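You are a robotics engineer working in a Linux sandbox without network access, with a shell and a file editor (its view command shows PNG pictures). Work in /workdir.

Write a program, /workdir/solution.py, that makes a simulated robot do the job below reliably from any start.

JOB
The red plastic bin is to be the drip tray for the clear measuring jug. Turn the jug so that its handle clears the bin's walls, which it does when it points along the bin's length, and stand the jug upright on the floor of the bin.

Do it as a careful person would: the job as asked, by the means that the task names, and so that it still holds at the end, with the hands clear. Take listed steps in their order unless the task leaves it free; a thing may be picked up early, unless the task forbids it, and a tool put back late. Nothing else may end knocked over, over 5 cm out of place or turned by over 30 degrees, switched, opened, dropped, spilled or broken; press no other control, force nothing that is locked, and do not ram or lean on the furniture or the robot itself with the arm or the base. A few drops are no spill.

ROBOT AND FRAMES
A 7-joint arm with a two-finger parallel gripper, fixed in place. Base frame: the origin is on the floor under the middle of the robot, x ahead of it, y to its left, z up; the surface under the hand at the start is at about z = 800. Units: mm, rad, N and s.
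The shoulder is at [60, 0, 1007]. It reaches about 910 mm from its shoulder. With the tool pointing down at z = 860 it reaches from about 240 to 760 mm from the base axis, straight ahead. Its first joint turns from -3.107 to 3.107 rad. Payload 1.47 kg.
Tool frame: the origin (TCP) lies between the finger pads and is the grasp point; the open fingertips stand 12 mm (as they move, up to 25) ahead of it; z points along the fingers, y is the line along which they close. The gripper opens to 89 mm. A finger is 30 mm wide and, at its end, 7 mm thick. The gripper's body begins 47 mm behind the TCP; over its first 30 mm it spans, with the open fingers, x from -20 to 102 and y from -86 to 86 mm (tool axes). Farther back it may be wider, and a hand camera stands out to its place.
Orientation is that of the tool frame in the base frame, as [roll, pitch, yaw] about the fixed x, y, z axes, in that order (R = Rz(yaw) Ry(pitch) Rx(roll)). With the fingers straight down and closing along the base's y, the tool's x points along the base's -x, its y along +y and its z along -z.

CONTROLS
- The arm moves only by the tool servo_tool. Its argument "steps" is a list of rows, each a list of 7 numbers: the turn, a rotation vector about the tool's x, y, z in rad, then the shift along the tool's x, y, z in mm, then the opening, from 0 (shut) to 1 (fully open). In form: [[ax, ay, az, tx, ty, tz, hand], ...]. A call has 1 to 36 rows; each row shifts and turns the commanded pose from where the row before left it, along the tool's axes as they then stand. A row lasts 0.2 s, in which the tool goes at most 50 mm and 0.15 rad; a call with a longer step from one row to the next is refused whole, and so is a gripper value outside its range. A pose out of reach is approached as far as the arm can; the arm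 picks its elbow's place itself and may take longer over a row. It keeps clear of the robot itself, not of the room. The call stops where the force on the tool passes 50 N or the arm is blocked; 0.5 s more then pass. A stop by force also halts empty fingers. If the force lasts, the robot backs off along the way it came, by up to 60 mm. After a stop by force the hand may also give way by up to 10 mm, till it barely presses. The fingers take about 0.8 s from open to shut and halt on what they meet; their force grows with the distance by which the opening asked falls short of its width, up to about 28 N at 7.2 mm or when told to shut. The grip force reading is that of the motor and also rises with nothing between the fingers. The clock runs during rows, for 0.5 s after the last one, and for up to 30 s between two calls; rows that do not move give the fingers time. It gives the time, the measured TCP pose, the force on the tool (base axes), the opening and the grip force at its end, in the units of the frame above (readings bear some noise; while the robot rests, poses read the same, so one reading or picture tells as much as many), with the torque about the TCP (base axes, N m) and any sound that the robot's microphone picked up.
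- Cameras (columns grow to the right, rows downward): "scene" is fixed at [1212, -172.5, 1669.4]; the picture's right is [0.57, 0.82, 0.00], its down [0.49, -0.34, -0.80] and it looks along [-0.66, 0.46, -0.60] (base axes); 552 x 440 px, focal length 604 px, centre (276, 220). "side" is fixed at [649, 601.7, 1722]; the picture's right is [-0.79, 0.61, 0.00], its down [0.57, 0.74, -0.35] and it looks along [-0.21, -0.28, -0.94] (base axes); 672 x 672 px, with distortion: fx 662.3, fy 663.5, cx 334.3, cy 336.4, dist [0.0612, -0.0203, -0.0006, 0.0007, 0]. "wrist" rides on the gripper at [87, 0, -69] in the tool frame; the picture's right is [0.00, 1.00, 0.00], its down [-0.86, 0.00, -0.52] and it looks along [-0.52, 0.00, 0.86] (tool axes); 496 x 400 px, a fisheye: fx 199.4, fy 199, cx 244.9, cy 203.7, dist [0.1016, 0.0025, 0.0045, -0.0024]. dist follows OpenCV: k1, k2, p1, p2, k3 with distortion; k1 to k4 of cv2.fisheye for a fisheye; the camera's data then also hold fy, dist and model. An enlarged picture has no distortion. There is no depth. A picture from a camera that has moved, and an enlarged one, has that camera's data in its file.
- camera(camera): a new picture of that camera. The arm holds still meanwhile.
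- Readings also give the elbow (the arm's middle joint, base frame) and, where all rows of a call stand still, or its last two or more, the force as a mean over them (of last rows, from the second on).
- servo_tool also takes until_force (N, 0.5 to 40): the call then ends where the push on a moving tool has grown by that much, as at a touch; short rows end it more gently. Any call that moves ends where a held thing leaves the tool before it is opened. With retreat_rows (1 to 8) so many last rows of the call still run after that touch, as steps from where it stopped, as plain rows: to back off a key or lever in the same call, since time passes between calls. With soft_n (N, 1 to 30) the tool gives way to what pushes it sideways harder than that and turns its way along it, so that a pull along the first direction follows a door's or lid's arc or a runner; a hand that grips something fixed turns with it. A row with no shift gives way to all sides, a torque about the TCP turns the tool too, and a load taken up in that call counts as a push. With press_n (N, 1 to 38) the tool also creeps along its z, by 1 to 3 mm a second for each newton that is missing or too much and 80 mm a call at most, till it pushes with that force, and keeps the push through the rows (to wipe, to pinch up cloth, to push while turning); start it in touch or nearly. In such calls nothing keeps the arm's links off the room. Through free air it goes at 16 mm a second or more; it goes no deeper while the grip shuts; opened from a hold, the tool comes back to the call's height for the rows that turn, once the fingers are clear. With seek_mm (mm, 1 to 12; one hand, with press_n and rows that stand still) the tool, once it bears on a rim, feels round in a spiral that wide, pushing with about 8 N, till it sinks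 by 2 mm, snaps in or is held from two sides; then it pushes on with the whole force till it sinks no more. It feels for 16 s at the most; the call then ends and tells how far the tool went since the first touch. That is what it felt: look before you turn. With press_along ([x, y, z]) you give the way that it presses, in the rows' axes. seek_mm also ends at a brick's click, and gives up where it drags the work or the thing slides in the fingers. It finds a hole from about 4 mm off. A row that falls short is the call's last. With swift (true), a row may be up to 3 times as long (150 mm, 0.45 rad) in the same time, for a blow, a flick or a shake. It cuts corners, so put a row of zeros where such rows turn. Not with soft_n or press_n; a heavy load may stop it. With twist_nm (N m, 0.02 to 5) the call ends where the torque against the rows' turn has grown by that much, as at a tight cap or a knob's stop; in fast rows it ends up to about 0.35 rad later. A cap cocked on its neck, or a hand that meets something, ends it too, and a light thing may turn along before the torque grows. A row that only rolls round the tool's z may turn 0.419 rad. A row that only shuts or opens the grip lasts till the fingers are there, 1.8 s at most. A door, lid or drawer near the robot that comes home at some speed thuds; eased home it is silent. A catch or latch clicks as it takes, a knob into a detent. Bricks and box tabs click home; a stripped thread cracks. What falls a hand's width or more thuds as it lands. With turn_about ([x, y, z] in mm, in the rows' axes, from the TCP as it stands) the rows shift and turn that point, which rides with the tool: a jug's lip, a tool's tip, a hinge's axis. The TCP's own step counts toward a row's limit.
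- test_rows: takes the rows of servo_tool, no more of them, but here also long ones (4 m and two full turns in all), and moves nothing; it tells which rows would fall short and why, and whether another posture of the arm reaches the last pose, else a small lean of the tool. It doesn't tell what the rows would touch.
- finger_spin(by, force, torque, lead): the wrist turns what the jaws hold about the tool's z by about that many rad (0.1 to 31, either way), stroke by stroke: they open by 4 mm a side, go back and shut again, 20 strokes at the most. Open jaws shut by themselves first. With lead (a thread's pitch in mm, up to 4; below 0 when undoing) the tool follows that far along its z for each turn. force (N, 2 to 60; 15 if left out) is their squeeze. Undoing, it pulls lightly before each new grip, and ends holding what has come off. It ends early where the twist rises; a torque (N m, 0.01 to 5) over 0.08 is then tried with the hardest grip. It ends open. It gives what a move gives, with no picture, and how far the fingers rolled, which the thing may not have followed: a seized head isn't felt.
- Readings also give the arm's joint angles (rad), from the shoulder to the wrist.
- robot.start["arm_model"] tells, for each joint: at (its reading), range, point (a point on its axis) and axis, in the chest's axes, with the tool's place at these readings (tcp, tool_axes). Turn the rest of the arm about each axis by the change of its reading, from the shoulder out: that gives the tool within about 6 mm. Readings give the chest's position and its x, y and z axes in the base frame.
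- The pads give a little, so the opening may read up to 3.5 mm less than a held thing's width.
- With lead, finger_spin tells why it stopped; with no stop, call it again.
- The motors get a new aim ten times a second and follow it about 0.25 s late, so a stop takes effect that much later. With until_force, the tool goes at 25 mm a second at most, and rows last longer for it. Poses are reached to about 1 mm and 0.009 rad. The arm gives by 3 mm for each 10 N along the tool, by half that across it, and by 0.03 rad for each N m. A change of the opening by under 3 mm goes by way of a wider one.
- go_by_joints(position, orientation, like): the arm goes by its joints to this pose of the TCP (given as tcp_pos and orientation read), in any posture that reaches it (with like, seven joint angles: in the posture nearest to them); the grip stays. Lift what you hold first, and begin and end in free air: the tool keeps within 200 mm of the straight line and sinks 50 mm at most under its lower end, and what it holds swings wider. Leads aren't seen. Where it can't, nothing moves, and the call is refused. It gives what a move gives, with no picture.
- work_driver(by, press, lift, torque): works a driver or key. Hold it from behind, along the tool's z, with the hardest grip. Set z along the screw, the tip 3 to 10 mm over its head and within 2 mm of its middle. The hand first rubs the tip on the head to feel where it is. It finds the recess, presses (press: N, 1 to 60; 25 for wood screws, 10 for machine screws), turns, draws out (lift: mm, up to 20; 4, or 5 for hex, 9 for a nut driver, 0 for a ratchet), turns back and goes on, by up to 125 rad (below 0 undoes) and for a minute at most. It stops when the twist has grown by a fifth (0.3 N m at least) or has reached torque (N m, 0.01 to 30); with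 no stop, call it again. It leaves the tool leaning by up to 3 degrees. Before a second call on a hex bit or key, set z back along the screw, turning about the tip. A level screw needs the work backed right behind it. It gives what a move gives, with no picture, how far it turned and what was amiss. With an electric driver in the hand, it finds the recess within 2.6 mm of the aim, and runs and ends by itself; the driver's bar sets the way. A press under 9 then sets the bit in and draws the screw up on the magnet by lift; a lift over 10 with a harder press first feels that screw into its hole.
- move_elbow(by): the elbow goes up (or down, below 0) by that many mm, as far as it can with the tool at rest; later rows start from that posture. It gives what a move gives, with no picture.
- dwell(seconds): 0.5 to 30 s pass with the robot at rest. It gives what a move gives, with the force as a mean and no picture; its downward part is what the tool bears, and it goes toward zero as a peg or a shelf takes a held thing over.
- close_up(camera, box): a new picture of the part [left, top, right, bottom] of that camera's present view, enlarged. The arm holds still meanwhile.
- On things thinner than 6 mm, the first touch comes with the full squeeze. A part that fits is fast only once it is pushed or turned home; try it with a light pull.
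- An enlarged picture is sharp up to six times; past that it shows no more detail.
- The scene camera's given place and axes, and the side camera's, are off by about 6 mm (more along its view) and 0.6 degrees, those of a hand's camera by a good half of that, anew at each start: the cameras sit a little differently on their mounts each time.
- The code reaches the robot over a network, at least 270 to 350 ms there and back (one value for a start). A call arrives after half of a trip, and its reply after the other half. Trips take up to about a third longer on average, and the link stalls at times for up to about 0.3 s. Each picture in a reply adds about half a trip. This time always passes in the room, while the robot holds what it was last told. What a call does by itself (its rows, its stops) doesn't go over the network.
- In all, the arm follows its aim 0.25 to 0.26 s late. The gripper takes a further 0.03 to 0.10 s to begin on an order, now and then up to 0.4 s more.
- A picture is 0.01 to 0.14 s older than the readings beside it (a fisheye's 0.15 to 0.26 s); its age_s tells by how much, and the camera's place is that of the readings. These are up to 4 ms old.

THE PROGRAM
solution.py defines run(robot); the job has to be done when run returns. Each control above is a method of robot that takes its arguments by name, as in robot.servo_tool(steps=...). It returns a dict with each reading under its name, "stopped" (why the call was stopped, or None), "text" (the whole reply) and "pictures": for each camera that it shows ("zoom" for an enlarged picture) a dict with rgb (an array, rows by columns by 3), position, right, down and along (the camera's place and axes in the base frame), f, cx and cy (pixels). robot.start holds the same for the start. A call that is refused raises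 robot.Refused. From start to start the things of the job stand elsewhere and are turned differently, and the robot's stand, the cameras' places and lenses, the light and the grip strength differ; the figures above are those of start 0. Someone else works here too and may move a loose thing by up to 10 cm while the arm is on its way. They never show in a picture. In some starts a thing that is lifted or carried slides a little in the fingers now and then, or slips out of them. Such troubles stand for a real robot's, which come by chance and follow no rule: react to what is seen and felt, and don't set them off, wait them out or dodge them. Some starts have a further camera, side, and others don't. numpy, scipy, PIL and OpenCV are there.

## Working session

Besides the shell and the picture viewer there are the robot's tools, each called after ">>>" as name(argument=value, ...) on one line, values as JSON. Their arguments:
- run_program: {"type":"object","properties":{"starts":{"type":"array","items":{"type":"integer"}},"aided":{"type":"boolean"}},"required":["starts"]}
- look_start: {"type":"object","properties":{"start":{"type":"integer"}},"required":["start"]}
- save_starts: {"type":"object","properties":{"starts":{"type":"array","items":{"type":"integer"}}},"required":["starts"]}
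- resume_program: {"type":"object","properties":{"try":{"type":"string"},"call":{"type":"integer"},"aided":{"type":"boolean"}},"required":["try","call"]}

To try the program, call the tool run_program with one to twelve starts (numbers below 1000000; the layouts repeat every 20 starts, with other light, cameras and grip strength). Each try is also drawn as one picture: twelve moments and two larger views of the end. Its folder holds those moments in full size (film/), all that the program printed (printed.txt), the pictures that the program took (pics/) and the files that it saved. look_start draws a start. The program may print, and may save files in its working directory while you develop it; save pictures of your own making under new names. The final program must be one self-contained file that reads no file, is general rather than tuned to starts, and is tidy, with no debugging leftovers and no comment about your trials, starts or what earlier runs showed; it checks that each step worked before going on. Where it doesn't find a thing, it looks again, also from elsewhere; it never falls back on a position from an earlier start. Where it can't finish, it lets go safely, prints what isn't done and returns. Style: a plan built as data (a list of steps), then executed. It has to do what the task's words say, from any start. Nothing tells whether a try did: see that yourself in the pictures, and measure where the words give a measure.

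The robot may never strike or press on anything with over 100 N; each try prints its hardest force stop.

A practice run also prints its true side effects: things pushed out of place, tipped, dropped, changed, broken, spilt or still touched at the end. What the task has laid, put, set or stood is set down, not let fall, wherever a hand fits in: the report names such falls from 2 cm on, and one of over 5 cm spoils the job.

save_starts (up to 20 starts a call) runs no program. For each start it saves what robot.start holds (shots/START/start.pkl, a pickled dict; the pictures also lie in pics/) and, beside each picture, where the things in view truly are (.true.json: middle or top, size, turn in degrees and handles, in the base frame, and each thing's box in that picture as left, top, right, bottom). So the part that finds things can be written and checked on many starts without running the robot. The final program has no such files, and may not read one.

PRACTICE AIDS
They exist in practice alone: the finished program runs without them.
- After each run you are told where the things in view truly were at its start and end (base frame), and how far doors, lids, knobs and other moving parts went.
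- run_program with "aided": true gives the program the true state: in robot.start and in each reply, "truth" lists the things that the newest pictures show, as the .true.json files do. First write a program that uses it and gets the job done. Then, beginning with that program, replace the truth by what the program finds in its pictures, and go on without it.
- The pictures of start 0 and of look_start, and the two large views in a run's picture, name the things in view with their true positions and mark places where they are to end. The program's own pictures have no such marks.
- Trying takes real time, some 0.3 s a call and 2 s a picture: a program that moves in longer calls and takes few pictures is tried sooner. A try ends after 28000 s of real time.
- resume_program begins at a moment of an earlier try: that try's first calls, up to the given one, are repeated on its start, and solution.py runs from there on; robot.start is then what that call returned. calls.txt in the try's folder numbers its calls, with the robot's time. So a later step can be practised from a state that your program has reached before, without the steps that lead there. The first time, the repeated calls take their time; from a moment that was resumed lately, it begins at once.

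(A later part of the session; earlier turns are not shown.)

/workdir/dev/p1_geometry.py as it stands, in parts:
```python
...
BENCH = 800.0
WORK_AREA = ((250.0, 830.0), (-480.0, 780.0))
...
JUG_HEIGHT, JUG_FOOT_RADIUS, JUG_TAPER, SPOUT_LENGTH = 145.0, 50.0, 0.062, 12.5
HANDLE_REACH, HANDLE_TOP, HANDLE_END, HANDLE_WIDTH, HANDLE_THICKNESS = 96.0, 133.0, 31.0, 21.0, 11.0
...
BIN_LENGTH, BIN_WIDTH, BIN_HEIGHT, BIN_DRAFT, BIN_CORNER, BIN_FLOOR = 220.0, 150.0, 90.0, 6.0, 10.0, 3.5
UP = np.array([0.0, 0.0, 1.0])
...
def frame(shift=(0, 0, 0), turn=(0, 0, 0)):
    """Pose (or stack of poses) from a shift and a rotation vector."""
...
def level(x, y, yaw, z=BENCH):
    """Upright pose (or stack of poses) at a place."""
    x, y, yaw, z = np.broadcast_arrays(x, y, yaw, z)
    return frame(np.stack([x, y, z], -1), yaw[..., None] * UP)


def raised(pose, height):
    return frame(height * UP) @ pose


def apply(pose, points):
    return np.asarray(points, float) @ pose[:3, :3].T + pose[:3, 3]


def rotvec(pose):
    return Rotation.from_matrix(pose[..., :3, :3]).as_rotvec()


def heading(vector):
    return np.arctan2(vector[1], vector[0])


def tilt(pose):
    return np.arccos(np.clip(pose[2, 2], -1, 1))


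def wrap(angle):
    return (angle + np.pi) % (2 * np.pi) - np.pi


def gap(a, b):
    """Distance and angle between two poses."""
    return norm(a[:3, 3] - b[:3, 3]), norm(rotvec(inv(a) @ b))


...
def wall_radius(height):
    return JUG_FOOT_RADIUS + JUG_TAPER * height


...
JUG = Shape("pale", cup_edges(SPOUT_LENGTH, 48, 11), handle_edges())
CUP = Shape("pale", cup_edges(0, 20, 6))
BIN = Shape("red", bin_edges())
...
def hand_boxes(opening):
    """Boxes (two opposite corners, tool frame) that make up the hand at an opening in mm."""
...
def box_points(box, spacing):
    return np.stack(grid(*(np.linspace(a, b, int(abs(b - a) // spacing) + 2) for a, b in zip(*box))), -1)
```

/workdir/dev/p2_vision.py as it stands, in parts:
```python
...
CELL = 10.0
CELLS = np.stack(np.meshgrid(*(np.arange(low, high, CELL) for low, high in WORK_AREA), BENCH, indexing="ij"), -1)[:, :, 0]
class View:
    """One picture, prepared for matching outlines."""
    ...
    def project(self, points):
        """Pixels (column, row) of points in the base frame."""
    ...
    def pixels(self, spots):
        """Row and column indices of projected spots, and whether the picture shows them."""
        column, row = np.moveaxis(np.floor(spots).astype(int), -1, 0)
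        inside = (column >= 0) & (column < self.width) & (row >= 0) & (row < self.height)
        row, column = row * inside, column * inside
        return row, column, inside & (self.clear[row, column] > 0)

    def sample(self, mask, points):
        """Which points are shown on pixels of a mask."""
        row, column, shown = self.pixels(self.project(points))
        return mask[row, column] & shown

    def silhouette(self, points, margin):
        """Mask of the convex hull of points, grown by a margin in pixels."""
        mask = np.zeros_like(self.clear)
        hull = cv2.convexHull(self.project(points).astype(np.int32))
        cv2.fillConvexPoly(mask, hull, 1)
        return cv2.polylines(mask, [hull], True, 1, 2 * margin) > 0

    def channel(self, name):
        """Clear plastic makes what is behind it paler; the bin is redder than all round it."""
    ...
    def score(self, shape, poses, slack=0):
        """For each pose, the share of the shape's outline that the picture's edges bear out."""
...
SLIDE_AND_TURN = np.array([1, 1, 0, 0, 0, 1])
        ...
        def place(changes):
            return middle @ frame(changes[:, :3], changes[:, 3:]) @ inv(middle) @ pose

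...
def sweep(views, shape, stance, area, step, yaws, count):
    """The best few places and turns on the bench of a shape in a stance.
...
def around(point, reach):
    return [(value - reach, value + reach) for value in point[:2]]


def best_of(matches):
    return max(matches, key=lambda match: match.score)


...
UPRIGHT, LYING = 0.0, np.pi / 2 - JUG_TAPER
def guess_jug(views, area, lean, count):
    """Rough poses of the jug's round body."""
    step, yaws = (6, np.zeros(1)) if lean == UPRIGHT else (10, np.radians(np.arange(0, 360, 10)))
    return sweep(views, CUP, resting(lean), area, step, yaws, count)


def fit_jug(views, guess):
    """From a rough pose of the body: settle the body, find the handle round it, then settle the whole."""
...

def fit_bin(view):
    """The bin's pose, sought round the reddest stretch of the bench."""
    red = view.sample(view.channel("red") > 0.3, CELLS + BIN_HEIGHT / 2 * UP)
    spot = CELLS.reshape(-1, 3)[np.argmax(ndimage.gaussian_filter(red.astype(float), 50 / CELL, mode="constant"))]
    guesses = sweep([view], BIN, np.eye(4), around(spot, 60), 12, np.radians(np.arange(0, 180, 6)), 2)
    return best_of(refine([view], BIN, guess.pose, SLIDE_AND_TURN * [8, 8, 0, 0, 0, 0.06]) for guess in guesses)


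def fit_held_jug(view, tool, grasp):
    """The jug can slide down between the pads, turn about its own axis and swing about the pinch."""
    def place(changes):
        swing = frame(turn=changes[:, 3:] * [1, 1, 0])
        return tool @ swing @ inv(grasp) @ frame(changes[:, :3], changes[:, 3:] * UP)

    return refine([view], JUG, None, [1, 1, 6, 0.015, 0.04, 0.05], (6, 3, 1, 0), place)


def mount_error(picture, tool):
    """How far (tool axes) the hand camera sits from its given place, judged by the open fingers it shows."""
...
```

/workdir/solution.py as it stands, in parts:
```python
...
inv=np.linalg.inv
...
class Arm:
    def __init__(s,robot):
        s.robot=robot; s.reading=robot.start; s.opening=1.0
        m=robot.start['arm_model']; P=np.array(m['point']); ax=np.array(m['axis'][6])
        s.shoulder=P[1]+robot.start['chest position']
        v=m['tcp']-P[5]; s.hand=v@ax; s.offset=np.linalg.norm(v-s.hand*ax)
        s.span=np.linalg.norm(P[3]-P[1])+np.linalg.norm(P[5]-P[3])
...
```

View /tmp/a.png

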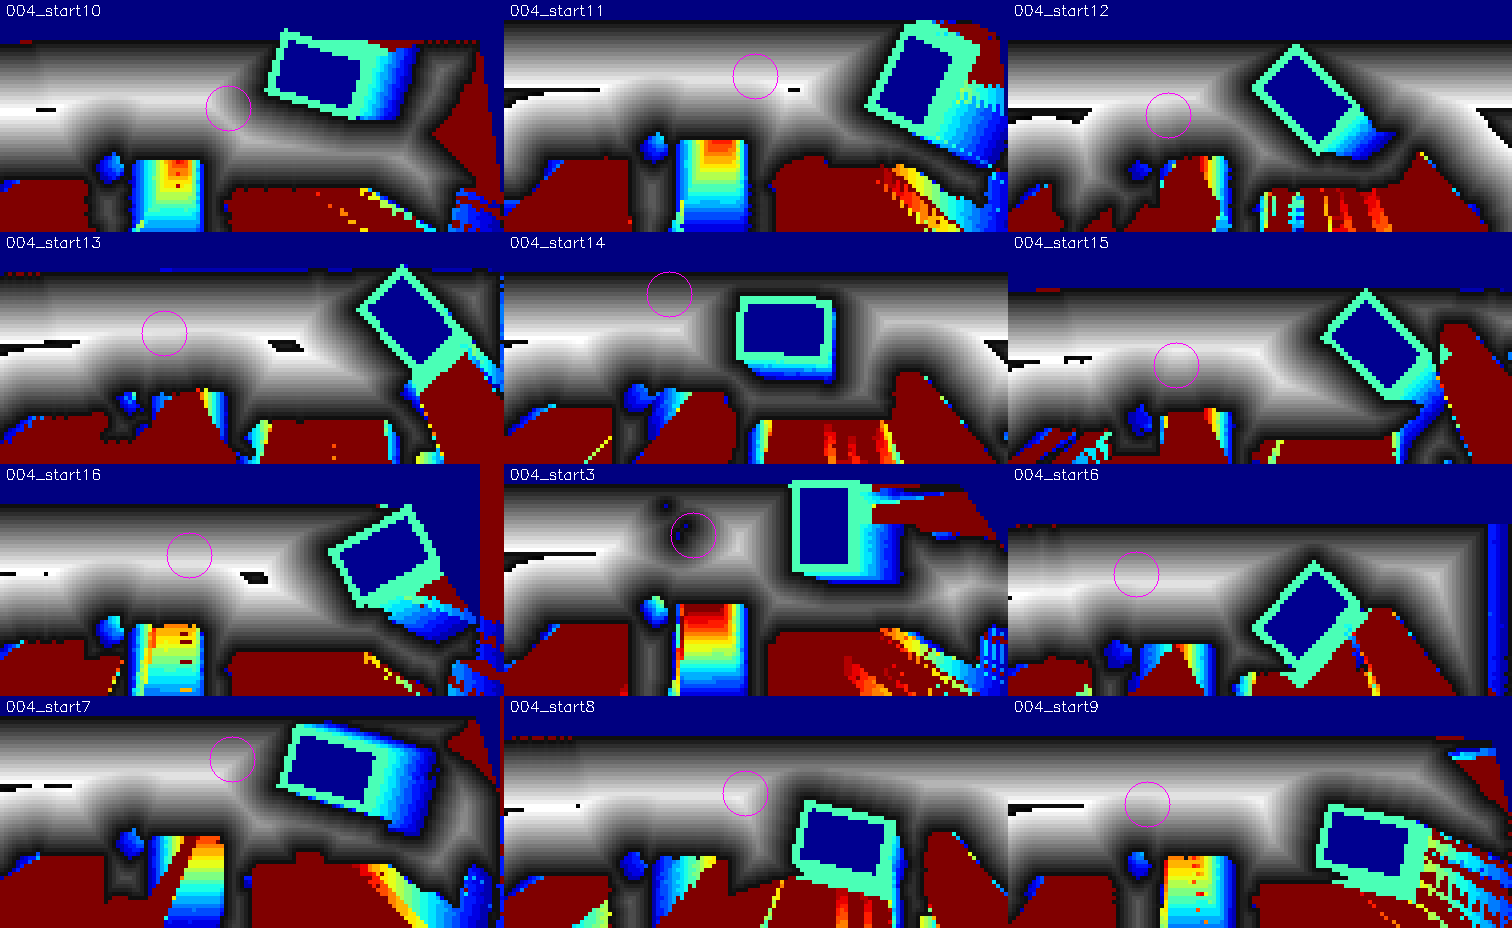

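```bash
cd /workdir; cat > dev/p3_room.py <<'E'
# ---------------------------------------------------------------- what else stands on the bench

def bare_bench(view, jug):
    """Mask of the pixels with the colour that most of the bench has; behind the jug it may be paler."""
    tint = np.log(view.rgb + 10)
    tint -= tint.mean(2, keepdims=True)
    row, column, shown = view.pixels(view.project(CELLS))
    samples = tint[row[shown], column[shown]][::8]
    alike = norm(samples[:, None] - samples, axis=2) < 0.25 * norm(samples, axis=1)
    usual = samples[np.argmax(alike.sum(0))]
    depth = tint @ usual / (usual @ usual)
    same_hue = norm(tint - depth[..., None] * usual, axis=2) < 0.25 * norm(usual)
    least = np.where(view.silhouette(apply(jug, JUG.points), 3), 0.15, 0.55)
    return ndimage.binary_erosion(ndimage.binary_closing(same_hue & (depth > least), iterations=2))


class Room:
    """How high things can at most stand on each cell: a line of sight that ends on bare bench is free."""

    TALLEST = 200.0

    def __init__(self):
        self.bounds = np.full(CELLS.shape[:2], self.TALLEST)
        self.heights = self.bounds.copy()
        self.space = np.zeros_like(self.bounds)

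    def carve(self, view, jug):
        bare = bare_bench(view, jug)
        for height in np.arange(0, self.TALLEST, 10):
            self.bounds[view.sample(bare, CELLS + height * UP) & (self.bounds > height)] = height

    def add_bin(self, bin_pose):
        """Set the heights, with the bin as it is known to be, and each cell's distance from any thing or edge."""
        outside = (abs(apply(inv(bin_pose), CELLS)[..., :2]) - [BIN_LENGTH / 2, BIN_WIDTH / 2]).max(-1)
        bench = np.zeros(self.bounds.shape, np.uint8)
        bare = np.argwhere(self.bounds == 0)
        if len(bare):
            cv2.fillConvexPoly(bench, cv2.convexHull(bare[:, ::-1].astype(np.int32)), 1)
        before_bench = (np.cumsum(bench, 0) == 0) & bench.any(0)
        self.heights = np.select([outside < -12, outside < 6, before_bench, outside < 40],
                                 [BIN_FLOOR, BIN_HEIGHT, 0, np.minimum(self.bounds, BIN_HEIGHT)], self.bounds)
        self.space = CELL * ndimage.distance_transform_edt((bench > 0) & (self.heights == 0))

    def clearance(self, poses, points):
        """For each pose, the least height of the points over what may stand under them."""
        places = apply(poses, points)
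        cells = np.rint((places[..., :2] - CELLS[0, 0, :2]) / CELL).astype(int)
        row, column = np.moveaxis(np.clip(cells, 0, np.array(CELLS.shape[:2]) - 1), -1, 0)
        return (places[..., 2] - BENCH - self.heights[row, column]).min(-1)

    def free_spots(self, near, count):
        """Roomy places on the bench, well apart, the ones near a point first."""
        merit = np.minimum(self.space, 130) - 0.08 * norm(CELLS[..., :2] - near[:2], axis=-1)
        spots = []
        while len(spots) < count and (merit > -np.inf).any():
            best = np.unravel_index(np.argmax(merit), merit.shape)
            if self.space[best] > 70:
                spots.append(CELLS[best])
            merit[norm(CELLS - CELLS[best], axis=-1) < 70] = -np.inf
        return np.reshape(spots, (-1, 3))


E
python3 - <<'E'
p='/workdir/dev/p1_geometry.py'; s=open(p).read()
s=s.replace('''def apply(pose, points):
    return np.asarray(points, float) @ pose[:3, :3].T + pose[:3, 3]
''','''def apply(pose, points):
    """Points moved by a pose, or a list of points moved by each of a stack of poses."""
    shift = pose[:3, 3] if pose.ndim == 2 else pose[..., None, :3, 3]
    return np.asarray(points, float) @ np.swapaxes(pose[..., :3, :3], -1, -2) + shift
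''')
s=s.replace('''    return np.arctan2(vector[1], vector[0])''','''    return np.arctan2(vector[..., 1], vector[..., 0])''')
s=s.replace('''    return np.arccos(np.clip(pose[2, 2], -1, 1))''','''    return np.arccos(np.clip(pose[..., 2, 2], -1, 1))''')
s=s.rstrip('\n')+'\n\n\n'
open(p,'w').write(s)
E
cat > dev/p4_arm.py <<'E'
# ---------------------------------------------------------------- the arm

Pace = namedtuple("Pace", "shift turn guard")
FREE, LADEN = Pace(35, 0.11, None), Pace(25, 0.10, None)
WARY, FEELING = Pace(5, 0.03, 4), Pace(2.5, 0.02, 3)

TRAVEL_HEIGHT = BENCH + 240
VIEW_HEIGHT = BENCH + 350
MOST_ROWS = 36


def twist(tool):
    """Heading that the tool's x would have with the fingers swung straight down."""
    return np.arctan2(tool[..., 1, 0] + tool[..., 0, 1], tool[..., 0, 0] - tool[..., 1, 1])


class Arm:
    """The robot's arm, gripper and cameras, with the latest readings."""

    def __init__(self, robot):
        self.robot, self.reading, self.opening = robot, robot.start, 1.0
        model = robot.start["arm_model"]
        joints, last_axis = np.array(model["point"]), np.array(model["axis"][6])
        hand = model["tcp"] - joints[5]
        self.shoulder = joints[1] + robot.start["chest position"]
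        self.span = norm(joints[3] - joints[1]) + norm(joints[5] - joints[3])
        self.hand_length = hand @ last_axis
        self.wrist_offset = norm(hand - self.hand_length * last_axis)
        pictures = robot.start["pictures"]
        self.cameras = [name for name in ("wrist", "scene", "side") if name in pictures]
        self.camera_place = apply(inv(self.pose), pictures["wrist"]["position"])
        self.camera_error = mount_error(pictures["wrist"], self.pose)

    @property
    def pose(self):
        return frame(self.reading["tcp_pos"], Rotation.from_euler("xyz", self.reading["orientation"]).as_rotvec())

    @property
    def width(self):
        return self.reading["gripper_width"]

    def wrist(self, tool):
        return tool[..., :3, 3] - self.hand_length * tool[..., :3, 2] - self.shoulder

    def posture(self, tool):
        """The reach that is left to spare at a pose, and roughly what the last joint reads there."""
        wrist = self.wrist(tool)
        x, y, z = np.einsum("...i,...ij->j...", wrist, tool[..., :3, :3])
        return self.span - np.hypot(np.hypot(x, y) - self.wrist_offset, z), wrap(heading(wrist) - twist(tool))

    def route(self, start, end, shares, pivot=(0, 0, 0), roll=None):
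        """Poses at shares of the way: the pivot goes straight, and the last joint keeps clear of its stops."""
        roll = self.posture(start)[1] if roll is None else roll
        wanted = wrap(heading(self.wrist(end)) - heading(self.wrist(start))) - (self.posture(end)[1] - roll)
        spin = (wanted + wrap(twist(end) - twist(start) - wanted)) * UP
        swing = rotvec(frame(turn=-spin) @ end @ inv(start))
        shares = np.asarray(shares)[:, None]
        poses = frame(turn=shares * spin) @ frame(turn=shares * swing) @ start
        line = (1 - shares) * apply(start, pivot) + shares * apply(end, pivot)
        poses[:, :3, 3] = line - poses[:, :3, :3] @ pivot
        return poses

    def route_from_here(self, end, shares, pivot=(0, 0, 0)):
        return self.route(self.pose, end, shares, pivot, self.reading["joint angles"][6])

    def rows(self, poses):
        steps = inv(poses[:-1]) @ poses[1:]
        return np.c_[rotvec(steps), steps[:, :3, 3], np.full(len(steps), self.opening)].tolist()

    def move(self, end, pace, pivot=(0, 0, 0)):
        """Go to a pose, easing in and out; tells whether the tool got there."""
        trial = np.array(self.rows(self.route_from_here(end, np.linspace(0, 1, 21), pivot)))
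        needed = 20 * max(norm(trial[:, :3], axis=1).max() / pace.turn, norm(trial[:, 3:6], axis=1).max() / pace.shift)
        lengths = np.r_[0, 0.5, np.ones(int(needed)), 0.5]
        rows = self.rows(self.route_from_here(end, np.cumsum(lengths) / lengths.sum(), pivot))
        guard = {"until_force": pace.guard} if pace.guard else {}
        for part in np.array_split(rows, -(-len(rows) // MOST_ROWS)):
            self.reading = self.robot.servo_tool(steps=part.tolist(), **guard)
            if self.reading["stopped"]:
                return False
        distance, angle = gap(self.pose, end)
        return distance < 5 and angle < 0.05

    def can_follow(self, poses):
        reply = self.robot.test_rows(steps=self.rows(poses))
        print("TEST", {k: v for k, v in reply.items() if k not in ("truth", "pictures")})
        return True

    def grip(self, opening):
        self.opening = opening
        self.reading = self.robot.servo_tool(steps=[[0, 0, 0, 0, 0, 0, opening]] * 2)

    def rise(self):
        short = TRAVEL_HEIGHT - self.pose[2, 3]
        if short > 10:
            self.move(raised(self.pose, short), LADEN)

    def view(self, camera="wrist"):
        picture = self.robot.camera(camera=camera)["pictures"][camera]
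        if camera != "wrist":
            return View(picture)
        position = picture["position"] + self.pose[:3, :3] @ self.camera_error
        return View({**picture, "position": position}, self.pose, self.width)

    def look_down_at(self, spot, aside=0.0):
        """Take the hand camera over a spot, or to one side of it, and give its view."""
        offset = spot[:2] - self.shoulder[:2]
        distance = np.clip(norm(offset), 330, 620)
        bearing = heading(offset) + aside / distance
        camera = level(*self.shoulder[:2], bearing, VIEW_HEIGHT) @ frame((distance, 0, 0), (np.pi, 0, 0))
        self.rise()
        self.move(camera @ frame(turn=(0, 0.2, 0)) @ frame(-self.camera_place), FREE)
        return self.view()


E
cat > dev/p5_planner.py <<'E'
# ---------------------------------------------------------------- choosing a move

# pose and ready are the tool's poses in the jug's frame at the pinch and before it.
Grasp = namedtuple("Grasp", "pose ready opening widest cost")
Move = namedtuple("Move", "grasp end into_bin")

CARRY_CLEARANCE = BIN_HEIGHT + 30
HAND = np.concatenate([box_points(box, 22) for box in hand_boxes(36)])


def rim_pinch(angle, side, pitch):
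    """One finger inside the wall and one outside, at an angle from the handle, the hand leaning along the rim."""
    depth = min(32, 53 * np.cos(pitch) - 22 * abs(np.sin(pitch)) - 8)
    wall = frame(turn=angle * UP) @ frame((wall_radius(JUG_HEIGHT - depth) - 1.3, 0, JUG_HEIGHT - depth))
    pads = wall @ frame(turn=(0, np.pi + JUG_TAPER, 0)) @ frame(turn=side * np.pi / 2 * UP)
    pose = pads @ frame(turn=(0, pitch, 0)) @ frame((0, 0, -6))
    cost = abs(abs(angle) - 1.4) / 0.7 + abs(pitch - 0.17) / 0.3
    return Grasp(pose, raised(pose, depth + 42), 0.55, 15, cost)


def handle_pinch(face, side, pitch):
    """The fingertips on the handle's bar, from one face of the jug, the hand leaning toward the mouth."""
    bar = frame((HANDLE_REACH, 0, 72), (face * (np.pi / 2 + pitch), 0, 0))
    pose = bar @ frame(turn=side * np.pi / 2 * UP) @ frame((0, 0, -20))
    return Grasp(pose, pose @ frame((0, 0, -60)), 0.33, 24, 9 + 2 * pitch)


RIM_PINCHES = [rim_pinch(np.radians(way * angle), side, np.radians(pitch)) for way, angle, side, pitch
               in itertools.product((1, -1), range(50, 131, 20), (1, -1), (-52, -42, -30, -15, 0, 10, 20, 30, 42, 52))]
HANDLE_PINCHES = [handle_pinch(*choice) for choice in itertools.product((1, -1), (1, -1), (0.0, 0.25, 0.5))]


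def places_in_bin(bin_pose):
    """The jug in the middle of the bin's floor, its handle toward either end."""
    return bin_pose @ level(0, 0, [0, np.pi], BIN_FLOOR) @ frame((-18, 0, 0))


def stands_in_bin(jug, bin_pose):
    inside = inv(bin_pose) @ jug
    points = apply(inside, JUG.points)
    walls = np.array([BIN_LENGTH, BIN_WIDTH]) / 2 - BIN_DRAFT
    return (tilt(jug) < 0.1 and abs(np.sin(heading(inside[:3, 0]))) < 0.25
            and (abs(points[points[:, 2] < BIN_HEIGHT, :2]) < walls).all())


class Planner:
    """Picks the grasp and the place that the arm finds easiest."""

    HOPELESS = 60

    def __init__(self, arm, room):
        self.arm, self.room, self.failed = arm, room, []

    def strain(self, tools):
        """Cost of tool poses for lack of reach, for a wound-up wrist and for a hand held flat."""
        spare, roll = self.arm.posture(tools)
        lean = np.pi - tilt(tools)
        excesses = (50 - spare, 15 - spare, abs(roll) - 1.5, abs(roll) - 2.4, lean - 0.9, lean - 1.35)
        return sum(weight * np.maximum(excess, 0) for weight, excess in zip((0.1, 1, 2, 50, 8, 50), excesses))

    def effort(self, jug, grasps):
        """Cost of each grasp on the jug at a pose, or at each of a stack of poses."""
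        jug = jug[..., None, :, :]
        tools, ready = jug @ [grasp.pose for grasp in grasps], jug @ [grasp.ready for grasp in grasps]
        clearance = np.minimum(self.room.clearance(tools, HAND), self.room.clearance(ready, HAND))
        sunk = BENCH - apply(tools, HAND)[..., 2].min(-1)
        strain = np.maximum.reduce([self.strain(pose) for pose in (tools, ready, raised(tools, CARRY_CLEARANCE))])
        return strain + np.clip(-clearance / 3, 0, 12) + 5 * np.maximum(sunk - 6, 0)

    def options(self, jug, grasps, ends, end_costs, into_bin):
        """The cheapest pairings of a grasp with a place, each with its cost."""
        costs = self.effort(jug, grasps) + [grasp.cost for grasp in grasps]
        for i, grasp in enumerate(grasps):
            gaps = (gap(jug @ grasp.pose, tool) for tool in self.failed)
            costs[i] += 5 * sum(distance < 25 and angle < 0.5 for distance, angle in gaps)
        grasps, costs = [grasps[i] for i in np.argsort(costs)[:24]], np.sort(costs)[:24]
        poses = [grasp.pose for grasp in grasps]
        winding = abs(self.arm.posture(ends[:, None] @ poses)[1] - self.arm.posture(jug @ poses)[1])
        totals = costs + self.effort(ends, grasps) + np.reshape(end_costs, (-1, 1)) + 0.3 * winding
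        return [(totals[end, i], Move(grasps[i], ends[end], into_bin))
                for i, end in enumerate(totals.argmin(0))]

    def rescues(self, jug):
        """Ways to stand a fallen jug up, or else to lay it where that can be done."""
        spots = self.room.free_spots(jug[:3, 3], 6)
        if not len(spots):
            return []
        standing = np.concatenate([level(x, y, np.radians(np.arange(0, 360, 20))) for x, y, _ in spots])
        centred = frame(-apply(jug, CUP.centre) * [1, 1, 0]) @ jug
        lying = raised(standing, -BENCH) @ raised(centred, BENCH - apply(jug, JUG.points)[:, 2].min())
        options = self.options(jug, RIM_PINCHES + HANDLE_PINCHES, standing, self.crowding(standing), False)
        next_costs = [min(self.effort(pose, RIM_PINCHES) + [grasp.cost for grasp in RIM_PINCHES]) for pose in lying]
        return options + self.options(jug, HANDLE_PINCHES, lying, self.crowding(lying) + next_costs, False)

    def crowding(self, jugs):
        return np.maximum(-3 - self.room.clearance(jugs, JUG.points[::5]), 0)

    def carry_height(self, tool, end_tool, hold):
        """How far the jug must go up so that it clears the bin all the way, also while it is tipped."""
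        tools = self.arm.route(tool, end_tool, np.linspace(0, 1, 9), apply(hold, CUP.centre))
        return BENCH + CARRY_CLEARANCE - apply(tools @ hold, JUG.points)[..., 2].min()

    def rehearse(self, jug, move):
        """Whether the arm can make the whole move."""
        hold = inv(move.grasp.pose)
        ready, tool, end_tool = jug @ move.grasp.ready, jug @ move.grasp.pose, move.end @ move.grasp.pose
        lift = self.carry_height(tool, end_tool, hold)
        approach = self.arm.route_from_here(over(ready), np.linspace(0, 1, 11))
        carry = self.arm.route(raised(tool, lift), raised(end_tool, lift), np.linspace(0, 1, 17), apply(hold, CUP.centre))
        return self.arm.can_follow(np.array([*approach, ready, tool, *carry, end_tool, move.end @ move.grasp.ready]))

    def choose(self, jug, bin_pose):
        self.room.add_bin(bin_pose)
        if tilt(jug) < 0.2:
            options = self.options(jug, RIM_PINCHES, places_in_bin(bin_pose), 0, True)
        else:
            options = self.rescues(jug)
        for cost, move in sorted(options, key=lambda option: option[0]):
            if cost < self.HOPELESS and self.rehearse(jug, move):
                return move
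        raise Setback("no grasp and place are within reach")


def over(tool):
    return raised(tool, max(TRAVEL_HEIGHT - tool[2, 3], 0))


E
cat > dev/p6_job.py <<'E'
# ---------------------------------------------------------------- the steps

class Setback(Exception):
    """A step has not worked."""


class Job:
    """What is known of the jug and the bin, and the steps that act on them."""

    LOOKOUTS = [np.array(spot) for spot in ((520.0, 130.0), (480.0, -230.0), (440.0, 480.0))]
    JUG_SURE, JUG_SEEN, JUG_THERE, BIN_SEEN = 0.42, 0.27, 0.2, 0.42

    def __init__(self, robot):
        self.arm, self.room = Arm(robot), Room()
        self.planner = Planner(self.arm, self.room)
        self.jug = self.bin = None      # poses as last seen, or as set down
        self.jug_steady = False         # the last two looks agreed on the jug
        self.grasp = None               # set while the fingers are at the jug
        self.hold = None                # the held jug's pose in the tool frame
        self.goal = None                # where the held jug is to go

    def go(self, tool, pace):
        """A move that has to arrive, and with the jug still held if it was."""
        arrived = self.arm.move(tool, pace, (0, 0, 0) if self.hold is None else apply(self.hold, CUP.centre))
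        self.check_hold()
        if not arrived:
            raise Setback(self.arm.reading["stopped"] or "the arm fell short")

    def check_hold(self):
        if self.hold is not None and self.arm.width < 1.5:
            self.jug = self.grasp = self.hold = None
            raise Setback("the jug has slipped out")

    def likely_spots(self):
        """Where the jug was last, then what the cameras suggest from here and from elsewhere."""
        if self.jug is not None:
            yield apply(self.jug, CUP.centre)
        for lookout in [None] + self.LOOKOUTS:
            wrist = self.arm.view() if lookout is None else self.arm.look_down_at(lookout)
            views = [wrist] + [self.arm.view(camera) for camera in self.arm.cameras[1:]]
            guesses = guess_jug(views, WORK_AREA, UPRIGHT, 1)
            if guesses[0].score < 0.3:
                guesses += guess_jug(views, WORK_AREA, LYING, 1)
            yield apply(best_of(guesses).pose, CUP.centre)

    def find_jug(self):
        for spot in self.likely_spots():
            views = [self.arm.look_down_at(spot)]
            match = search_jug(views, around(spot, 150), [UPRIGHT])
            if match.score < self.JUG_SURE:
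                views += [self.arm.look_down_at(spot, aside) for aside in (-130, 130)]
                match = search_jug(views, around(spot, 150), [UPRIGHT, np.pi / 6, np.pi / 3, LYING])
            if match.score > self.JUG_SEEN:
                self.jug_steady = self.jug is not None and gap(self.jug, match.pose)[0] < 6
                self.jug = match.pose
                for view in views:
                    self.room.carve(view, self.jug)
                return
        raise Setback("the jug is not to be seen")

    def spot_bin(self, view):
        """Take the bin's pose from a view; tells whether the view shows it."""
        match = fit_bin(view, self.bin)
        if match.score > self.BIN_SEEN:
            self.bin = match.pose
        return match.score > self.BIN_SEEN

    def find_bin(self):
        views = itertools.chain(map(self.arm.view, self.arm.cameras), map(self.arm.look_down_at, self.LOOKOUTS))
        if not any(map(self.spot_bin, views)):
            raise Setback("the bin is not to be seen")

    def see_jug_again(self, tolerance):
        """The jug's pose as seen from close by, if it is still where it was."""
        doubt = SLIDE_AND_TURN * [3, 3, 0, 0, 0, 0.03]
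        match = refine([self.arm.view()], JUG, self.jug, doubt)
        if match.score > self.JUG_THERE and gap(match.pose, self.jug)[0] < tolerance:
            return match.pose
        if self.jug_steady:
            return self.jug
        raise Setback("the jug is no longer where it was")

    def approach(self, grasp):
        self.planner.failed.append(self.jug @ grasp.pose)
        self.arm.opening = grasp.opening
        self.go(over(self.jug @ grasp.ready), FREE)
        self.go(self.jug @ grasp.ready, WARY)
        self.jug = self.see_jug_again(10)

    def reach_in(self, grasp):
        tool = self.jug @ grasp.pose
        self.go(self.jug @ grasp.ready, WARY)
        self.grasp = grasp
        if not self.arm.move(tool, WARY) and gap(self.arm.pose, tool)[0] > 7:
            raise Setback("the fingers met something")
        self.see_jug_again(8)

    def pinch(self):
        self.arm.grip(0)
        if not 1.5 < self.arm.width < self.grasp.widest:
            raise Setback("the fingers did not close on the jug")
        self.hold = inv(self.grasp.pose)
        self.hold[:3, 3] = (self.hold[:3, 3] + (inv(self.arm.pose) @ self.jug)[:3, 3]) / 2

    def check_slide(self, view):
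        """Take account of a jug that has slid or swung in the fingers."""
        match = fit_held_jug(view, self.arm.pose, inv(self.hold))
        expected = self.arm.pose @ self.hold
        if match.score > view.score(JUG, expected[None], 1)[0] + 0.08 and gap(match.pose, expected)[0] > 8:
            self.hold = inv(self.arm.pose) @ match.pose

    def lift(self):
        lowest = apply(self.arm.pose @ self.hold, JUG.points)[:, 2].min()
        self.go(raised(self.arm.pose, max(BENCH + CARRY_CLEARANCE - lowest, 0)), LADEN)
        self.check_slide(self.arm.view())

    def carry(self, goal):
        self.goal = goal
        end_tool = raised(goal @ inv(self.hold), CARRY_CLEARANCE)
        extra = self.planner.carry_height(self.arm.pose, end_tool, self.hold)
        if extra > 8:
            self.go(raised(self.arm.pose, extra), LADEN)
        self.go(raised(end_tool, extra if extra > 8 else 0), LADEN)

    def line_up(self):
        """Look at the bin past the jug, and correct until the jug hangs right over its place."""
        for _ in range(5):
            view = self.arm.view()
            self.check_slide(view)
            seen = self.spot_bin(view)
            if not seen and not any(map(self.spot_bin, map(self.arm.view, self.arm.cameras[1:]))):
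                raise Setback("the bin is not to be seen")
            places = places_in_bin(self.bin)
            costs = self.planner.strain(raised(places @ inv(self.hold), CARRY_CLEARANCE))
            goal = places[np.argmin(costs + [2 * gap(place, self.goal)[1] for place in places])]
            distance, angle = gap(raised(goal, CARRY_CLEARANCE), self.arm.pose @ self.hold)
            self.carry(goal)
            if seen and distance < 10 and angle < 0.08:
                return
        raise Setback("the jug does not come to hang over the bin")

    def lower(self):
        self.go(raised(self.goal @ inv(self.hold), 30), WARY)

    def touch_down(self):
        tool = raised(self.goal @ inv(self.hold), -15)
        arrived = self.arm.move(tool, FEELING)
        self.check_hold()
        if arrived or not self.arm.reading["stopped"]:
            raise Setback("nothing takes the jug's weight")

    def let_go(self):
        if self.hold is not None:
            self.jug, self.hold = self.goal, None
        grasp, self.grasp = self.grasp, None
        if self.arm.opening == 0 and self.arm.width > 1.5:
            self.arm.grip(min(grasp.opening, 0.4))
        self.go(self.arm.pose @ inv(grasp.pose) @ grasp.ready, WARY)
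        self.arm.rise()


# ---------------------------------------------------------------- the plan

Step = namedtuple("Step", "what action arguments", defaults=[()])

ROUNDS = 8

SURVEY = [
    Step("find the jug", Job.find_jug),
    Step("find the bin", Job.find_bin),
]

SET_DOWN = [
    Step("lower the jug", Job.lower),
    Step("set the jug down", Job.touch_down),
    Step("let go and take the hand away", Job.let_go),
]


def build_plan(move):
    """The steps of one move of the jug: into the bin, or to right it after a fall."""
    plan = [
        Step("bring the hand to the jug", Job.approach, [move.grasp]),
        Step("put the fingers round the jug", Job.reach_in, [move.grasp]),
        Step("pinch the jug", Job.pinch),
        Step("lift the jug", Job.lift),
        Step("carry and turn the jug", Job.carry, [move.end]),
    ]
    if move.into_bin:
        plan.append(Step("line the jug up with the bin", Job.line_up))
    return plan + SET_DOWN


def execute(job, plan):
    """Do the steps in their order; tells whether all of them worked."""
    for step in plan:
        try:
            step.action(job, *step.arguments)
        except (Setback, job.arm.robot.Refused) as trouble:
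            print(f"Could not {step.what}: {trouble}.")
            return False
    return True


def make_safe(job):
    """After a setback, put a held jug back where it came from and take the hand away."""
    if job.hold is not None:
        execute(job, [Step("lift the jug", Job.lift), Step("carry the jug back", Job.carry, [job.jug])] + SET_DOWN)
    if job.hold is not None:
        job.arm.move(raised(job.arm.pose, BENCH - job.arm.pose[2, 3]), FEELING)
    if job.grasp is not None:
        execute(job, SET_DOWN[-1:])
    job.arm.rise()


def run(robot):
    job = Job(robot)
    for rounds_left in range(ROUNDS, -1, -1):
        if not execute(job, SURVEY):
            break
        if stands_in_bin(job.jug, job.bin):
            print("Done: the jug stands in the bin with its handle along the bin's length.")
            return
        if not rounds_left:
            break
        try:
            move = job.planner.choose(job.jug, job.bin)
        except Setback as trouble:
            print(trouble)
            break
        if not execute(job, build_plan(move)):
            make_safe(job)
    print("Not done: the jug was not seen standing in the bin with its handle along the bin's length.")
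E
python3 - <<'E'
p='/workdir/dev/p2_vision.py'; s=open(p).read()
old=s[s.index("def fit_bin(view):"):s.index("def fit_held_jug")]
new='''def search_jug(views, area, leans):
    guesses = sorted((guess for lean in leans for guess in guess_jug(views, area, lean, 2)), key=lambda g: -g.score)
    return best_of(fit_jug(views, guess.pose) for guess in guesses[:4])


def fit_bin(view, last=None):
    """The bin's pose, sought round the reddest stretch of the bench and where it was last seen."""
    red = view.sample(view.channel("red") > 0.3, CELLS + BIN_HEIGHT / 2 * UP)
    spot = CELLS.reshape(-1, 3)[np.argmax(ndimage.gaussian_filter(red.astype(float), 50 / CELL, mode="constant"))]
    yaws = np.radians(np.arange(0, 180, 6))
    guesses = [guess.pose for guess in sweep([view], BIN, np.eye(4), around(spot, 72), 12, yaws, 2)]
    if last is not None:
        guesses.append(last)
    return best_of(refine([view], BIN, guess, SLIDE_AND_TURN * [8, 8, 0, 0, 0, 0.06]) for guess in guesses)


'''
s=s.replace(old,new); open(p,'w').write(s)
E
cat > dev/wrapper.py <<'E'


# ================================================================ DEV ONLY
import pickle, time, sys, os
class Log:
    def __init__(s,r): s.r=r; s.start=r.start; s.Refused=r.Refused; s.L=[]; s.tag=''
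    def __getattr__(s,n):
        def f(**k):
            o=getattr(s.r,n)(**k); s.L.append((n,s.tag,k,o)); return o
        return f
_LOG=None
def _p(P): return f"{P[:3,3].round(0).tolist()} yaw {np.degrees(heading(P[:3,0])):.0f} tilt {np.degrees(tilt(P)):.0f}"
def _spy(name,show):
    f=globals()[name]
    def g(*a,**k):
        t=time.process_time(); o=f(*a,**k); print(f"  [{len(_LOG.L)}] {name} {show(a,o)} ({time.process_time()-t:.0f}s)"); return o
    globals()[name]=g
_spy('search_jug',lambda a,o:f"{len(a[0])}v {o.score:.2f} {_p(o.pose)}")
_spy('fit_bin',lambda a,o:f"{o.score:.2f} {_p(o.pose)}")
_spy('fit_held_jug',lambda a,o:f"{o.score:.2f} nominal {a[0].score(JUG,(a[1]@inv(a[2]))[None],1)[0]:.2f} gap {np.round(gap(o.pose,a[1]@inv(a[2])),2)}")
_refine=refine
def refine(*a,**k):
    o=_refine(*a,**k)
    if sys._getframe(1).f_code.co_name=='see_jug_again': print(f"  [{len(_LOG.L)}] again {o.score:.2f} gap {np.round(gap(o.pose,a[2]),2)}")
    return o
_execute=execute
def execute(job,plan):
    for step in plan:
        _LOG.tag=step.action.__name__
        if not _execute(job,[step]): return False
    return True
_rehearse=Planner.rehearse
def _reh(self,jug,move):
    o=_rehearse(self,jug,move); g=move.grasp
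    i=[k for k,x in enumerate(RIM_PINCHES+HANDLE_PINCHES) if x is g][0]
    print(f"  [{len(_LOG.L)}] move grasp {i} cost {g.cost:.1f} effort {self.effort(jug,[g])[0]:.1f}+{self.effort(move.end,[g])[0]:.1f} lean {180-np.degrees(tilt(jug@g.pose)):.0f}>{180-np.degrees(tilt(move.end@g.pose)):.0f} end {_p(move.end)} ok {o}")
    return o
Planner.rehearse=_reh
_run=run
def run(robot):
    global _LOG
    r=_LOG=Log(robot)
    try:
        if 'arm_model' not in robot.start or 'PRELUDE' in globals():
            if 'PRELUDE' in globals(): PRELUDE(r)
            st=dict(r.servo_tool(steps=[[0,0,0,0,0,0,1]]*2)); st['arm_model']=robot.start.get('arm_model',ARM_MODEL); st['pictures']={}
            for c in ('wrist','scene','side'):
                try: st['pictures'][c]=r.camera(camera=c)['pictures'][c]
                except robot.Refused: pass
            r.start=st
        _run(r)
    finally: pickle.dump((robot.start,r.L),open('log.pkl','wb'))
E
python3 - <<'E'
import pickle
m=pickle.load(open('/workdir/shots/0/start.pkl','rb'))['arm_model']
open('/workdir/dev/wrapper.py','a').write('ARM_MODEL='+repr(m)+'\n')
E
cat > dev/build.sh <<'E'
#!/bin/sh
# build.sh [final | prelude-file]
cd /workdir
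cat dev/p[0-9]_*.py > solution.py
if [ "$1" != final ]; then cat dev/wrapper.py $1 >> solution.py; fi
python3 -m py_compile solution.py && rm -rf __pycache__ && wc -l solution.py
E
chmod +x dev/build.sh; dev/build.sh
python3 - <<'E'
exec(open('/workdir/dev/lib.py').read())
import importlib.util
# compare with the aided grasp and check hand-jug clearance
def dist_to_jug(P):
    r=np.hypot(P[:,0],P[:,1]); dz=np.maximum(P[:,2]-JUG_HEIGHT,0)+np.maximum(-P[:,2],0)
    wall=np.hypot(np.maximum(abs(r-(wall_radius(np.clip(P[:,2],0,145))-1))-1.5,0),dz)
    sp=np.array([(x,0,133) for x in range(60,92,4)]+[(96,0,z) for z in range(31,125,4)])
    d=abs(P[:,None]-sp); h=norm(np.maximum(d-[5.5,10.5,5.5],0),axis=2).min(1)
    return np.minimum(wall,h)
for i,g in enumerate(RIM_PINCHES+HANDLE_PINCHES):
    if i in range(20,40) or i in range(0,10) or i>=200:
        H=np.concatenate([box_points(b,4) for b in hand_boxes(g.opening*89)]); H2=np.concatenate([box_points(b,4) for b in hand_boxes(8)[:3]+hand_boxes(8)[5:6]+hand_boxes(8)[8:]])
        print(i,g.pose[:3,3].round(0),g.pose[:3,2].round(2),g.pose[:3,0].round(2),round(g.cost,1),dist_to_jug(apply(g.pose,H)).min().round(1),dist_to_jug(apply(g.pose,H2)).min().round(1),apply(g.ready,H)[:,2].min().round(0))
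print(len(HAND))
E
```

```text
1003 solution.py
0 [ 33.  47. 141.] [ 0.58 -0.54 -0.61] [-0.5   0.36 -0.79] 4.3 4.9 1.7 137.0
1 [ 34.  46. 133.] [ 0.48 -0.47 -0.74] [-0.6   0.45 -0.67] 3.8 5.0 0.0 157.0
2 [ 34.  45. 123.] [ 0.35 -0.36 -0.86] [-0.68  0.53 -0.5 ] 3.1 5.8 0.0 164.0
3 [ 35.  44. 119.] [ 0.16 -0.21 -0.96] [-0.75  0.61 -0.26] 2.2 12.4 0.0 167.0
4 [ 36.  43. 119.] [-0.04 -0.05 -1.  ] [-0.77  0.64  0.  ] 1.3 19.8 4.3 170.0
5 [ 37.  42. 119.] [-0.17  0.06 -0.98] [-0.75  0.64  0.17] 0.8 15.9 0.6 168.0
6 [ 38.  42. 119.] [-0.3   0.18 -0.94] [-0.71  0.62  0.34] 1.4 11.0 0.0 166.0
7 [ 39.  41. 123.] [-0.42  0.28 -0.86] [-0.64  0.58  0.5 ] 1.9 7.2 0.0 164.0
8 [ 40.  41. 133.] [-0.54  0.39 -0.74] [-0.54  0.51  0.67] 2.6 5.0 0.0 164.0
9 [ 41.  41. 141.] [-0.63  0.48 -0.61] [-0.44  0.43  0.79] 3.2 5.2 1.7 164.0
20 [ 15.  56. 141.] [ 0.73 -0.31 -0.61] [-0.6   0.16 -0.79] 3.8 4.9 1.7 137.0
21 [ 16.  55. 133.] [ 0.61 -0.27 -0.74] [-0.71  0.22 -0.67] 3.3 5.0 0.0 157.0
22 [ 16.  54. 123.] [ 0.45 -0.22 -0.86] [-0.82  0.27 -0.5 ] 2.6 5.8 0.0 164.0
23 [ 18.  53. 119.] [ 0.22 -0.14 -0.96] [-0.91  0.32 -0.26] 1.7 12.4 0.0 167.0
24 [ 19.  53. 119.] [-0.02 -0.06 -1.  ] [-0.94  0.34  0.  ] 0.8 19.8 4.3 170.0
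25 [ 20.  52. 119.] [-0.18  0.   -0.98] [-0.92  0.35  0.17] 0.3 15.9 0.6 168.0
26 [ 21.  52. 119.] [-0.34  0.06 -0.94] [-0.88  0.34  0.34] 0.9 11.0 0.0 166.0
27 [ 22.  52. 123.] [-0.49  0.12 -0.86] [-0.8   0.33  0.5 ] 1.4 7.2 0.0 164.0
28 [ 23.  52. 133.] [-0.64  0.19 -0.74] [-0.68  0.29  0.67] 2.1 5.0 0.0 164.0
29 [ 24.  52. 141.] [-0.75  0.23 -0.61] [-0.56  0.26  0.79] 2.7 5.2 1.7 164.0
30 [ 24.  52. 141.] [-0.75  0.23 -0.61] [ 0.56 -0.26 -0.79] 3.8 0.0 0.0 137.0
31 [ 23.  52. 133.] [-0.64  0.19 -0.74] [ 0.68 -0.29 -0.67] 3.3 0.0 0.0 157.0
32 [ 22.  52. 123.] [-0.49  0.12 -0.86] [ 0.8  -0.33 -0.5 ] 2.6 0.0 0.0 164.0
33 [ 21.  52. 119.] [-0.26  0.03 -0.96] [ 0.9  -0.35 -0.26] 1.7 10.1 0.0 167.0
34 [ 19.  53. 119.] [-0.02 -0.06 -1.  ] [ 0.94 -0.34  0.  ] 0.8 19.8 4.3 170.0
35 [ 18.  53. 119.] [ 0.14 -0.12 -0.98] [ 0.93 -0.33  0.17] 0.3 15.9 0.6 168.0
36 [ 17.  53. 119.] [ 0.3  -0.17 -0.94] [ 0.89 -0.3   0.34] 0.9 11.0 0.0 166.0
37 [ 16.  54. 123.] [ 0.45 -0.22 -0.86] [ 0.82 -0.27  0.5 ] 1.4 7.2 0.0 164.0
38 [ 16.  55. 133.] [ 0.61 -0.27 -0.74] [ 0.71 -0.22  0.67] 2.1 5.0 0.0 164.0
39 [ 15.  56. 141.] [ 0.73 -0.31 -0.61] [ 0.6  -0.16  0.79] 2.7 5.2 1.7 164.0
200 [96. 20. 72.] [ 0. -1.  0.] [0. 0. 1.] 9.0 6.7 5.6 17.0
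201 [96. 19. 77.] [ 0.   -0.97 -0.25] [ 0.   -0.25  0.97] 9.5 1.1 0.1 62.0
202 [96. 18. 82.] [ 0.   -0.88 -0.48] [ 0.   -0.48  0.88] 10.0 0.0 0.0 86.0
203 [96. 20. 72.] [ 0. -1.  0.] [ 0. -0. -1.] 9.0 6.7 5.6 -33.0
204 [96. 19. 77.] [ 0.   -0.97 -0.25] [ 0.    0.25 -0.97] 9.5 1.1 0.1 2.0
205 [96. 18. 82.] [ 0.   -0.88 -0.48] [ 0.    0.48 -0.88] 10.0 0.0 0.0 42.0
206 [ 96. -20.  72.] [0. 1. 0.] [ 0.  0. -1.] 9.0 6.7 5.6 -33.0
207 [ 96. -19.  77.] [ 0.    0.97 -0.25] [ 0.   -0.25 -0.97] 9.5 1.1 0.1 2.0
208 [ 96. -18.  82.] [ 0.    0.88 -0.48] [ 0.   -0.48 -0.88] 10.0 0.0 0.0 42.0
209 [ 96. -20.  72.] [0. 1. 0.] [ 0. -0.  1.] 9.0 6.7 5.6 17.0
210 [ 96. -19.  77.] [ 0.    0.97 -0.25] [0.   0.25 0.97] 9.5 1.1 0.1 62.0
211 [ 96. -18.  82.] [ 0.    0.88 -0.48] [0.   0.48 0.88] 10.0 0.0 0.0 86.0
766
```

```bash
cd /workdir; python3 - <<'E'
p='/workdir/dev/p5_planner.py'; s=open(p).read()
old=s[s.index("RIM_PINCHES = ["):s.index("def places_in_bin")]
new='''def hand_clears_jug(grasp):
    points = apply(inv(grasp.pose), JUG.points)[:, None]
    corners = np.array(hand_boxes(0)[:3])
    return not ((points > corners.min(1) - 2) & (points < corners.max(1) + 2)).all(2).any()


RIM_PINCHES = list(filter(hand_clears_jug, itertools.starmap(rim_pinch, itertools.product(
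    np.radians([-130, -110, -90, -70, -50, 50, 70, 90, 110, 130]), (1, -1),
    np.radians([-52, -42, -30, -15, 0, 10, 20, 30, 42, 52])))))
HANDLE_PINCHES = list(itertools.starmap(handle_pinch, itertools.product((1, -1), (1, -1), (0.0, 0.25))))


'''
s=s.replace(old,new); open(p,'w').write(s)
exec(open('/workdir/dev/lib.py').read()); print(len(RIM_PINCHES))
E
dev/build.sh
```

```text
192
1010 solution.py
```

>>> run_program(starts=[1,2], aided=true)

```text
start 1: the program ran to its end; ended at 116 s after 38 calls; force stops 0; side effects: none; picture: runs/005_start1/film.png
truly, at the start (base frame, mm): measuring jug middle [451.0, -137.0, 872.0], turned -91.0 degrees; reject bin top [427.0, 554.0, 803.0], turned -155.0 degrees; bench scale tare button middle [664.0, -70.0, 819.0], slid to -0.0 (shut 0.0, open 2.0); bench scale middle [750.0, -15.0, 809.0], turned -90.0 degrees
truly, at the end (base frame, mm): measuring jug middle [427.0, 549.0, 876.0], turned 112.0 degrees; reject bin top [427.0, 554.0, 803.0], turned -155.0 degrees; reject bin middle [427.0, 554.0, 845.0], turned -155.0 degrees
truly, parts that move: bench scale tare button slides from 0 (shut) to 2 (open) mm: -0 at the start, -0 to -0 on the way, -0 at the end; red clear button slides from 0 (shut) to 4 (open) mm: -0 at the start, -0 to -0 on the way, -0 at the end; coil former turns from 0 (shut) to 360 (open) degrees: 0 at the start, 0 to 0 on the way, 0 at the end; winder crank turns from 0 (shut) to 360 (open) degrees: 0 at the start, 0 to 0 on the way, 0 at the end; green test button slides from 0 (shut) to 4 (open) mm: -0 at the start, -0 to -0 on the way, -0 at the end; tester guard lid turns from 0 (shut) to 92 (open) degrees: -0 at the start, -0 to -0 on the way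, -0 at the end
  [5] search_jug 1v 0.57 [450.0, -122.0, 800.0] yaw -91 tilt 0 (2s)
  [6] fit_bin 0.49 [430.0, 554.0, 800.0] yaw 114 tilt 0 (2s)
TEST {'stopped': None, 'text': 'every row is in reach', 'every row is in reach': ''}
  [7] move grasp 147 cost 0.3 effort 0.0+0.0 lean 11>11 end [437.0, 537.0, 804.0] yaw 114 tilt 0 ok True
  [10] again 0.06 gap [18.16  0.06]
Could not bring the hand to the jug: the jug is no longer where it was.
  [13] search_jug 1v 0.55 [428.0, -187.0, 800.0] yaw -92 tilt 0 (2s)
  [14] fit_bin 0.51 [429.0, 554.0, 800.0] yaw 115 tilt 0 (3s)
TEST {'stopped': None, 'text': 'every row is in reach', 'every row is in reach': ''}
  [15] move grasp 147 cost 0.3 effort 0.0+0.0 lean 11>11 end [436.0, 537.0, 804.0] yaw 115 tilt 0 ok True
  [18] again 0.52 gap [1.65 0.  ]
  [21] again 0.41 gap [0.25 0.  ]
  [24] fit_held_jug 0.30 nominal 0.27 gap [1.73 0.01] (2s)
  [27] fit_held_jug 0.38 nominal 0.07 gap [8.76 0.11] (3s)
  [27] fit_bin 0.59 [426.0, 552.0, 800.0] yaw 114 tilt 0 (2s)
  [29] fit_held_jug 0.39 nominal 0.30 gap [1.3 0. ] (3s)
  [29] fit_bin 0.56 [425.0, 551.0, 800.0] yaw 114 tilt 0 (3s)
  [37] search_jug 1v 0.49 [432.0, 535.0, 800.0] yaw 112 tilt 0 (3s)
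  [38] fit_bin 0.64 [425.0, 553.0, 800.0] yaw 114 tilt 0 (2s)
Done: the jug stands in the bin with its handle along the bin's length.

start 2: the program ran to its end; ended at 80 s after 27 calls; force stops 0; side effects: none; picture: runs/005_start2/film.png
truly, at the start (base frame, mm): measuring jug middle [486.0, 11.0, 872.0], turned -157.0 degrees; reject bin top [508.0, 347.0, 803.0], turned -7.0 degrees; reject bin middle [508.0, 347.0, 845.0], turned -7.0 degrees; bench scale tare button middle [664.0, -20.0, 819.0], slid to -0.0 (shut 0.0, open 2.0)
truly, at the end (base frame, mm): measuring jug middle [512.0, 355.0, 876.0], turned -101.0 degrees; reject bin top [508.0, 347.0, 803.0], turned -7.0 degrees; reject bin middle [508.0, 347.0, 845.0], turned -7.0 degrees; green test button middle [768.0, 327.0, 855.0], slid to -0.0 (shut 0.0, open 4.0); red clear button middle [768.0, 247.0, 855.0], slid to -0.0 (shut 0.0, open 4.0); tester guard lid middle [802.0, 455.0, 898.0], turned to -0.0 degrees (shut 0.0, open 92.0); tester power dial middle [838.0, 327.0, 859.0], turned to -35.0 degrees (shut -35.0, open 35.0); tester mode dial middle [838.0, 247.0, 859.0], turned to -35.0 degrees (shut -35.0, open 35.0)
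truly, parts that move: bench scale tare button slides from 0 (shut) to 2 (open) mm: -0 at the start, -0 to -0 on the way, -0 at the end; coil former turns from 0 (shut) to 360 (open) degrees: 0 at the start, 0 to 0 on the way, 0 at the end; counter reset button slides from 0 (shut) to 4 (open) mm: -0 at the start, -0 to -0 on the way, -0 at the end; red clear button slides from 0 (shut) to 4 (open) mm: -0 at the start, -0 to -0 on the way, -0 at the end; winder crank turns from 0 (shut) to 360 (open) degrees: 0 at the start, 0 to 0 on the way, 0 at the end; tester mode dial turns from -35 (shut) to 35 (open) degrees: -35 at the start, -35 to -35 on the way, -35 at the end; green test button slides from 0 (shut) to 4 (open) mm: -0 at the start, -0 to -0 on the way, -0 at the end; tester guard lid turns from 0 (shut) to 92 (open) degrees: -0 at the start, -0 to -0 on the way, -0 at the end
  [5] search_jug 1v 0.60 [499.0, 17.0, 800.0] yaw -156 tilt 0 (2s)
  [6] fit_bin 0.61 [508.0, 344.0, 800.0] yaw 82 tilt 0 (3s)
TEST {'stopped': None, 'text': 'every row is in reach', 'every row is in reach': ''}
  [7] move grasp 137 cost 0.3 effort 0.0+0.0 lean 11>11 end [511.0, 362.0, 804.0] yaw -98 tilt 0 ok True
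  [10] again 0.46 gap [0.96 0.01]
  [13] again 0.33 gap [0.45 0.03]
  [16] fit_held_jug 0.27 nominal 0.17 gap [4.08 0.02] (3s)
  [18] fit_held_jug 0.23 nominal 0.05 gap [7.47 0.09] (3s)
  [18] fit_bin 0.55 [510.0, 346.0, 800.0] yaw 84 tilt 0 (3s)
  [26] search_jug 1v 0.48 [515.0, 370.0, 800.0] yaw -101 tilt 0 (2s)
  [27] fit_bin 0.61 [508.0, 345.0, 800.0] yaw 83 tilt 0 (3s)
Done: the jug stands in the bin with its handle along the bin's length.
```

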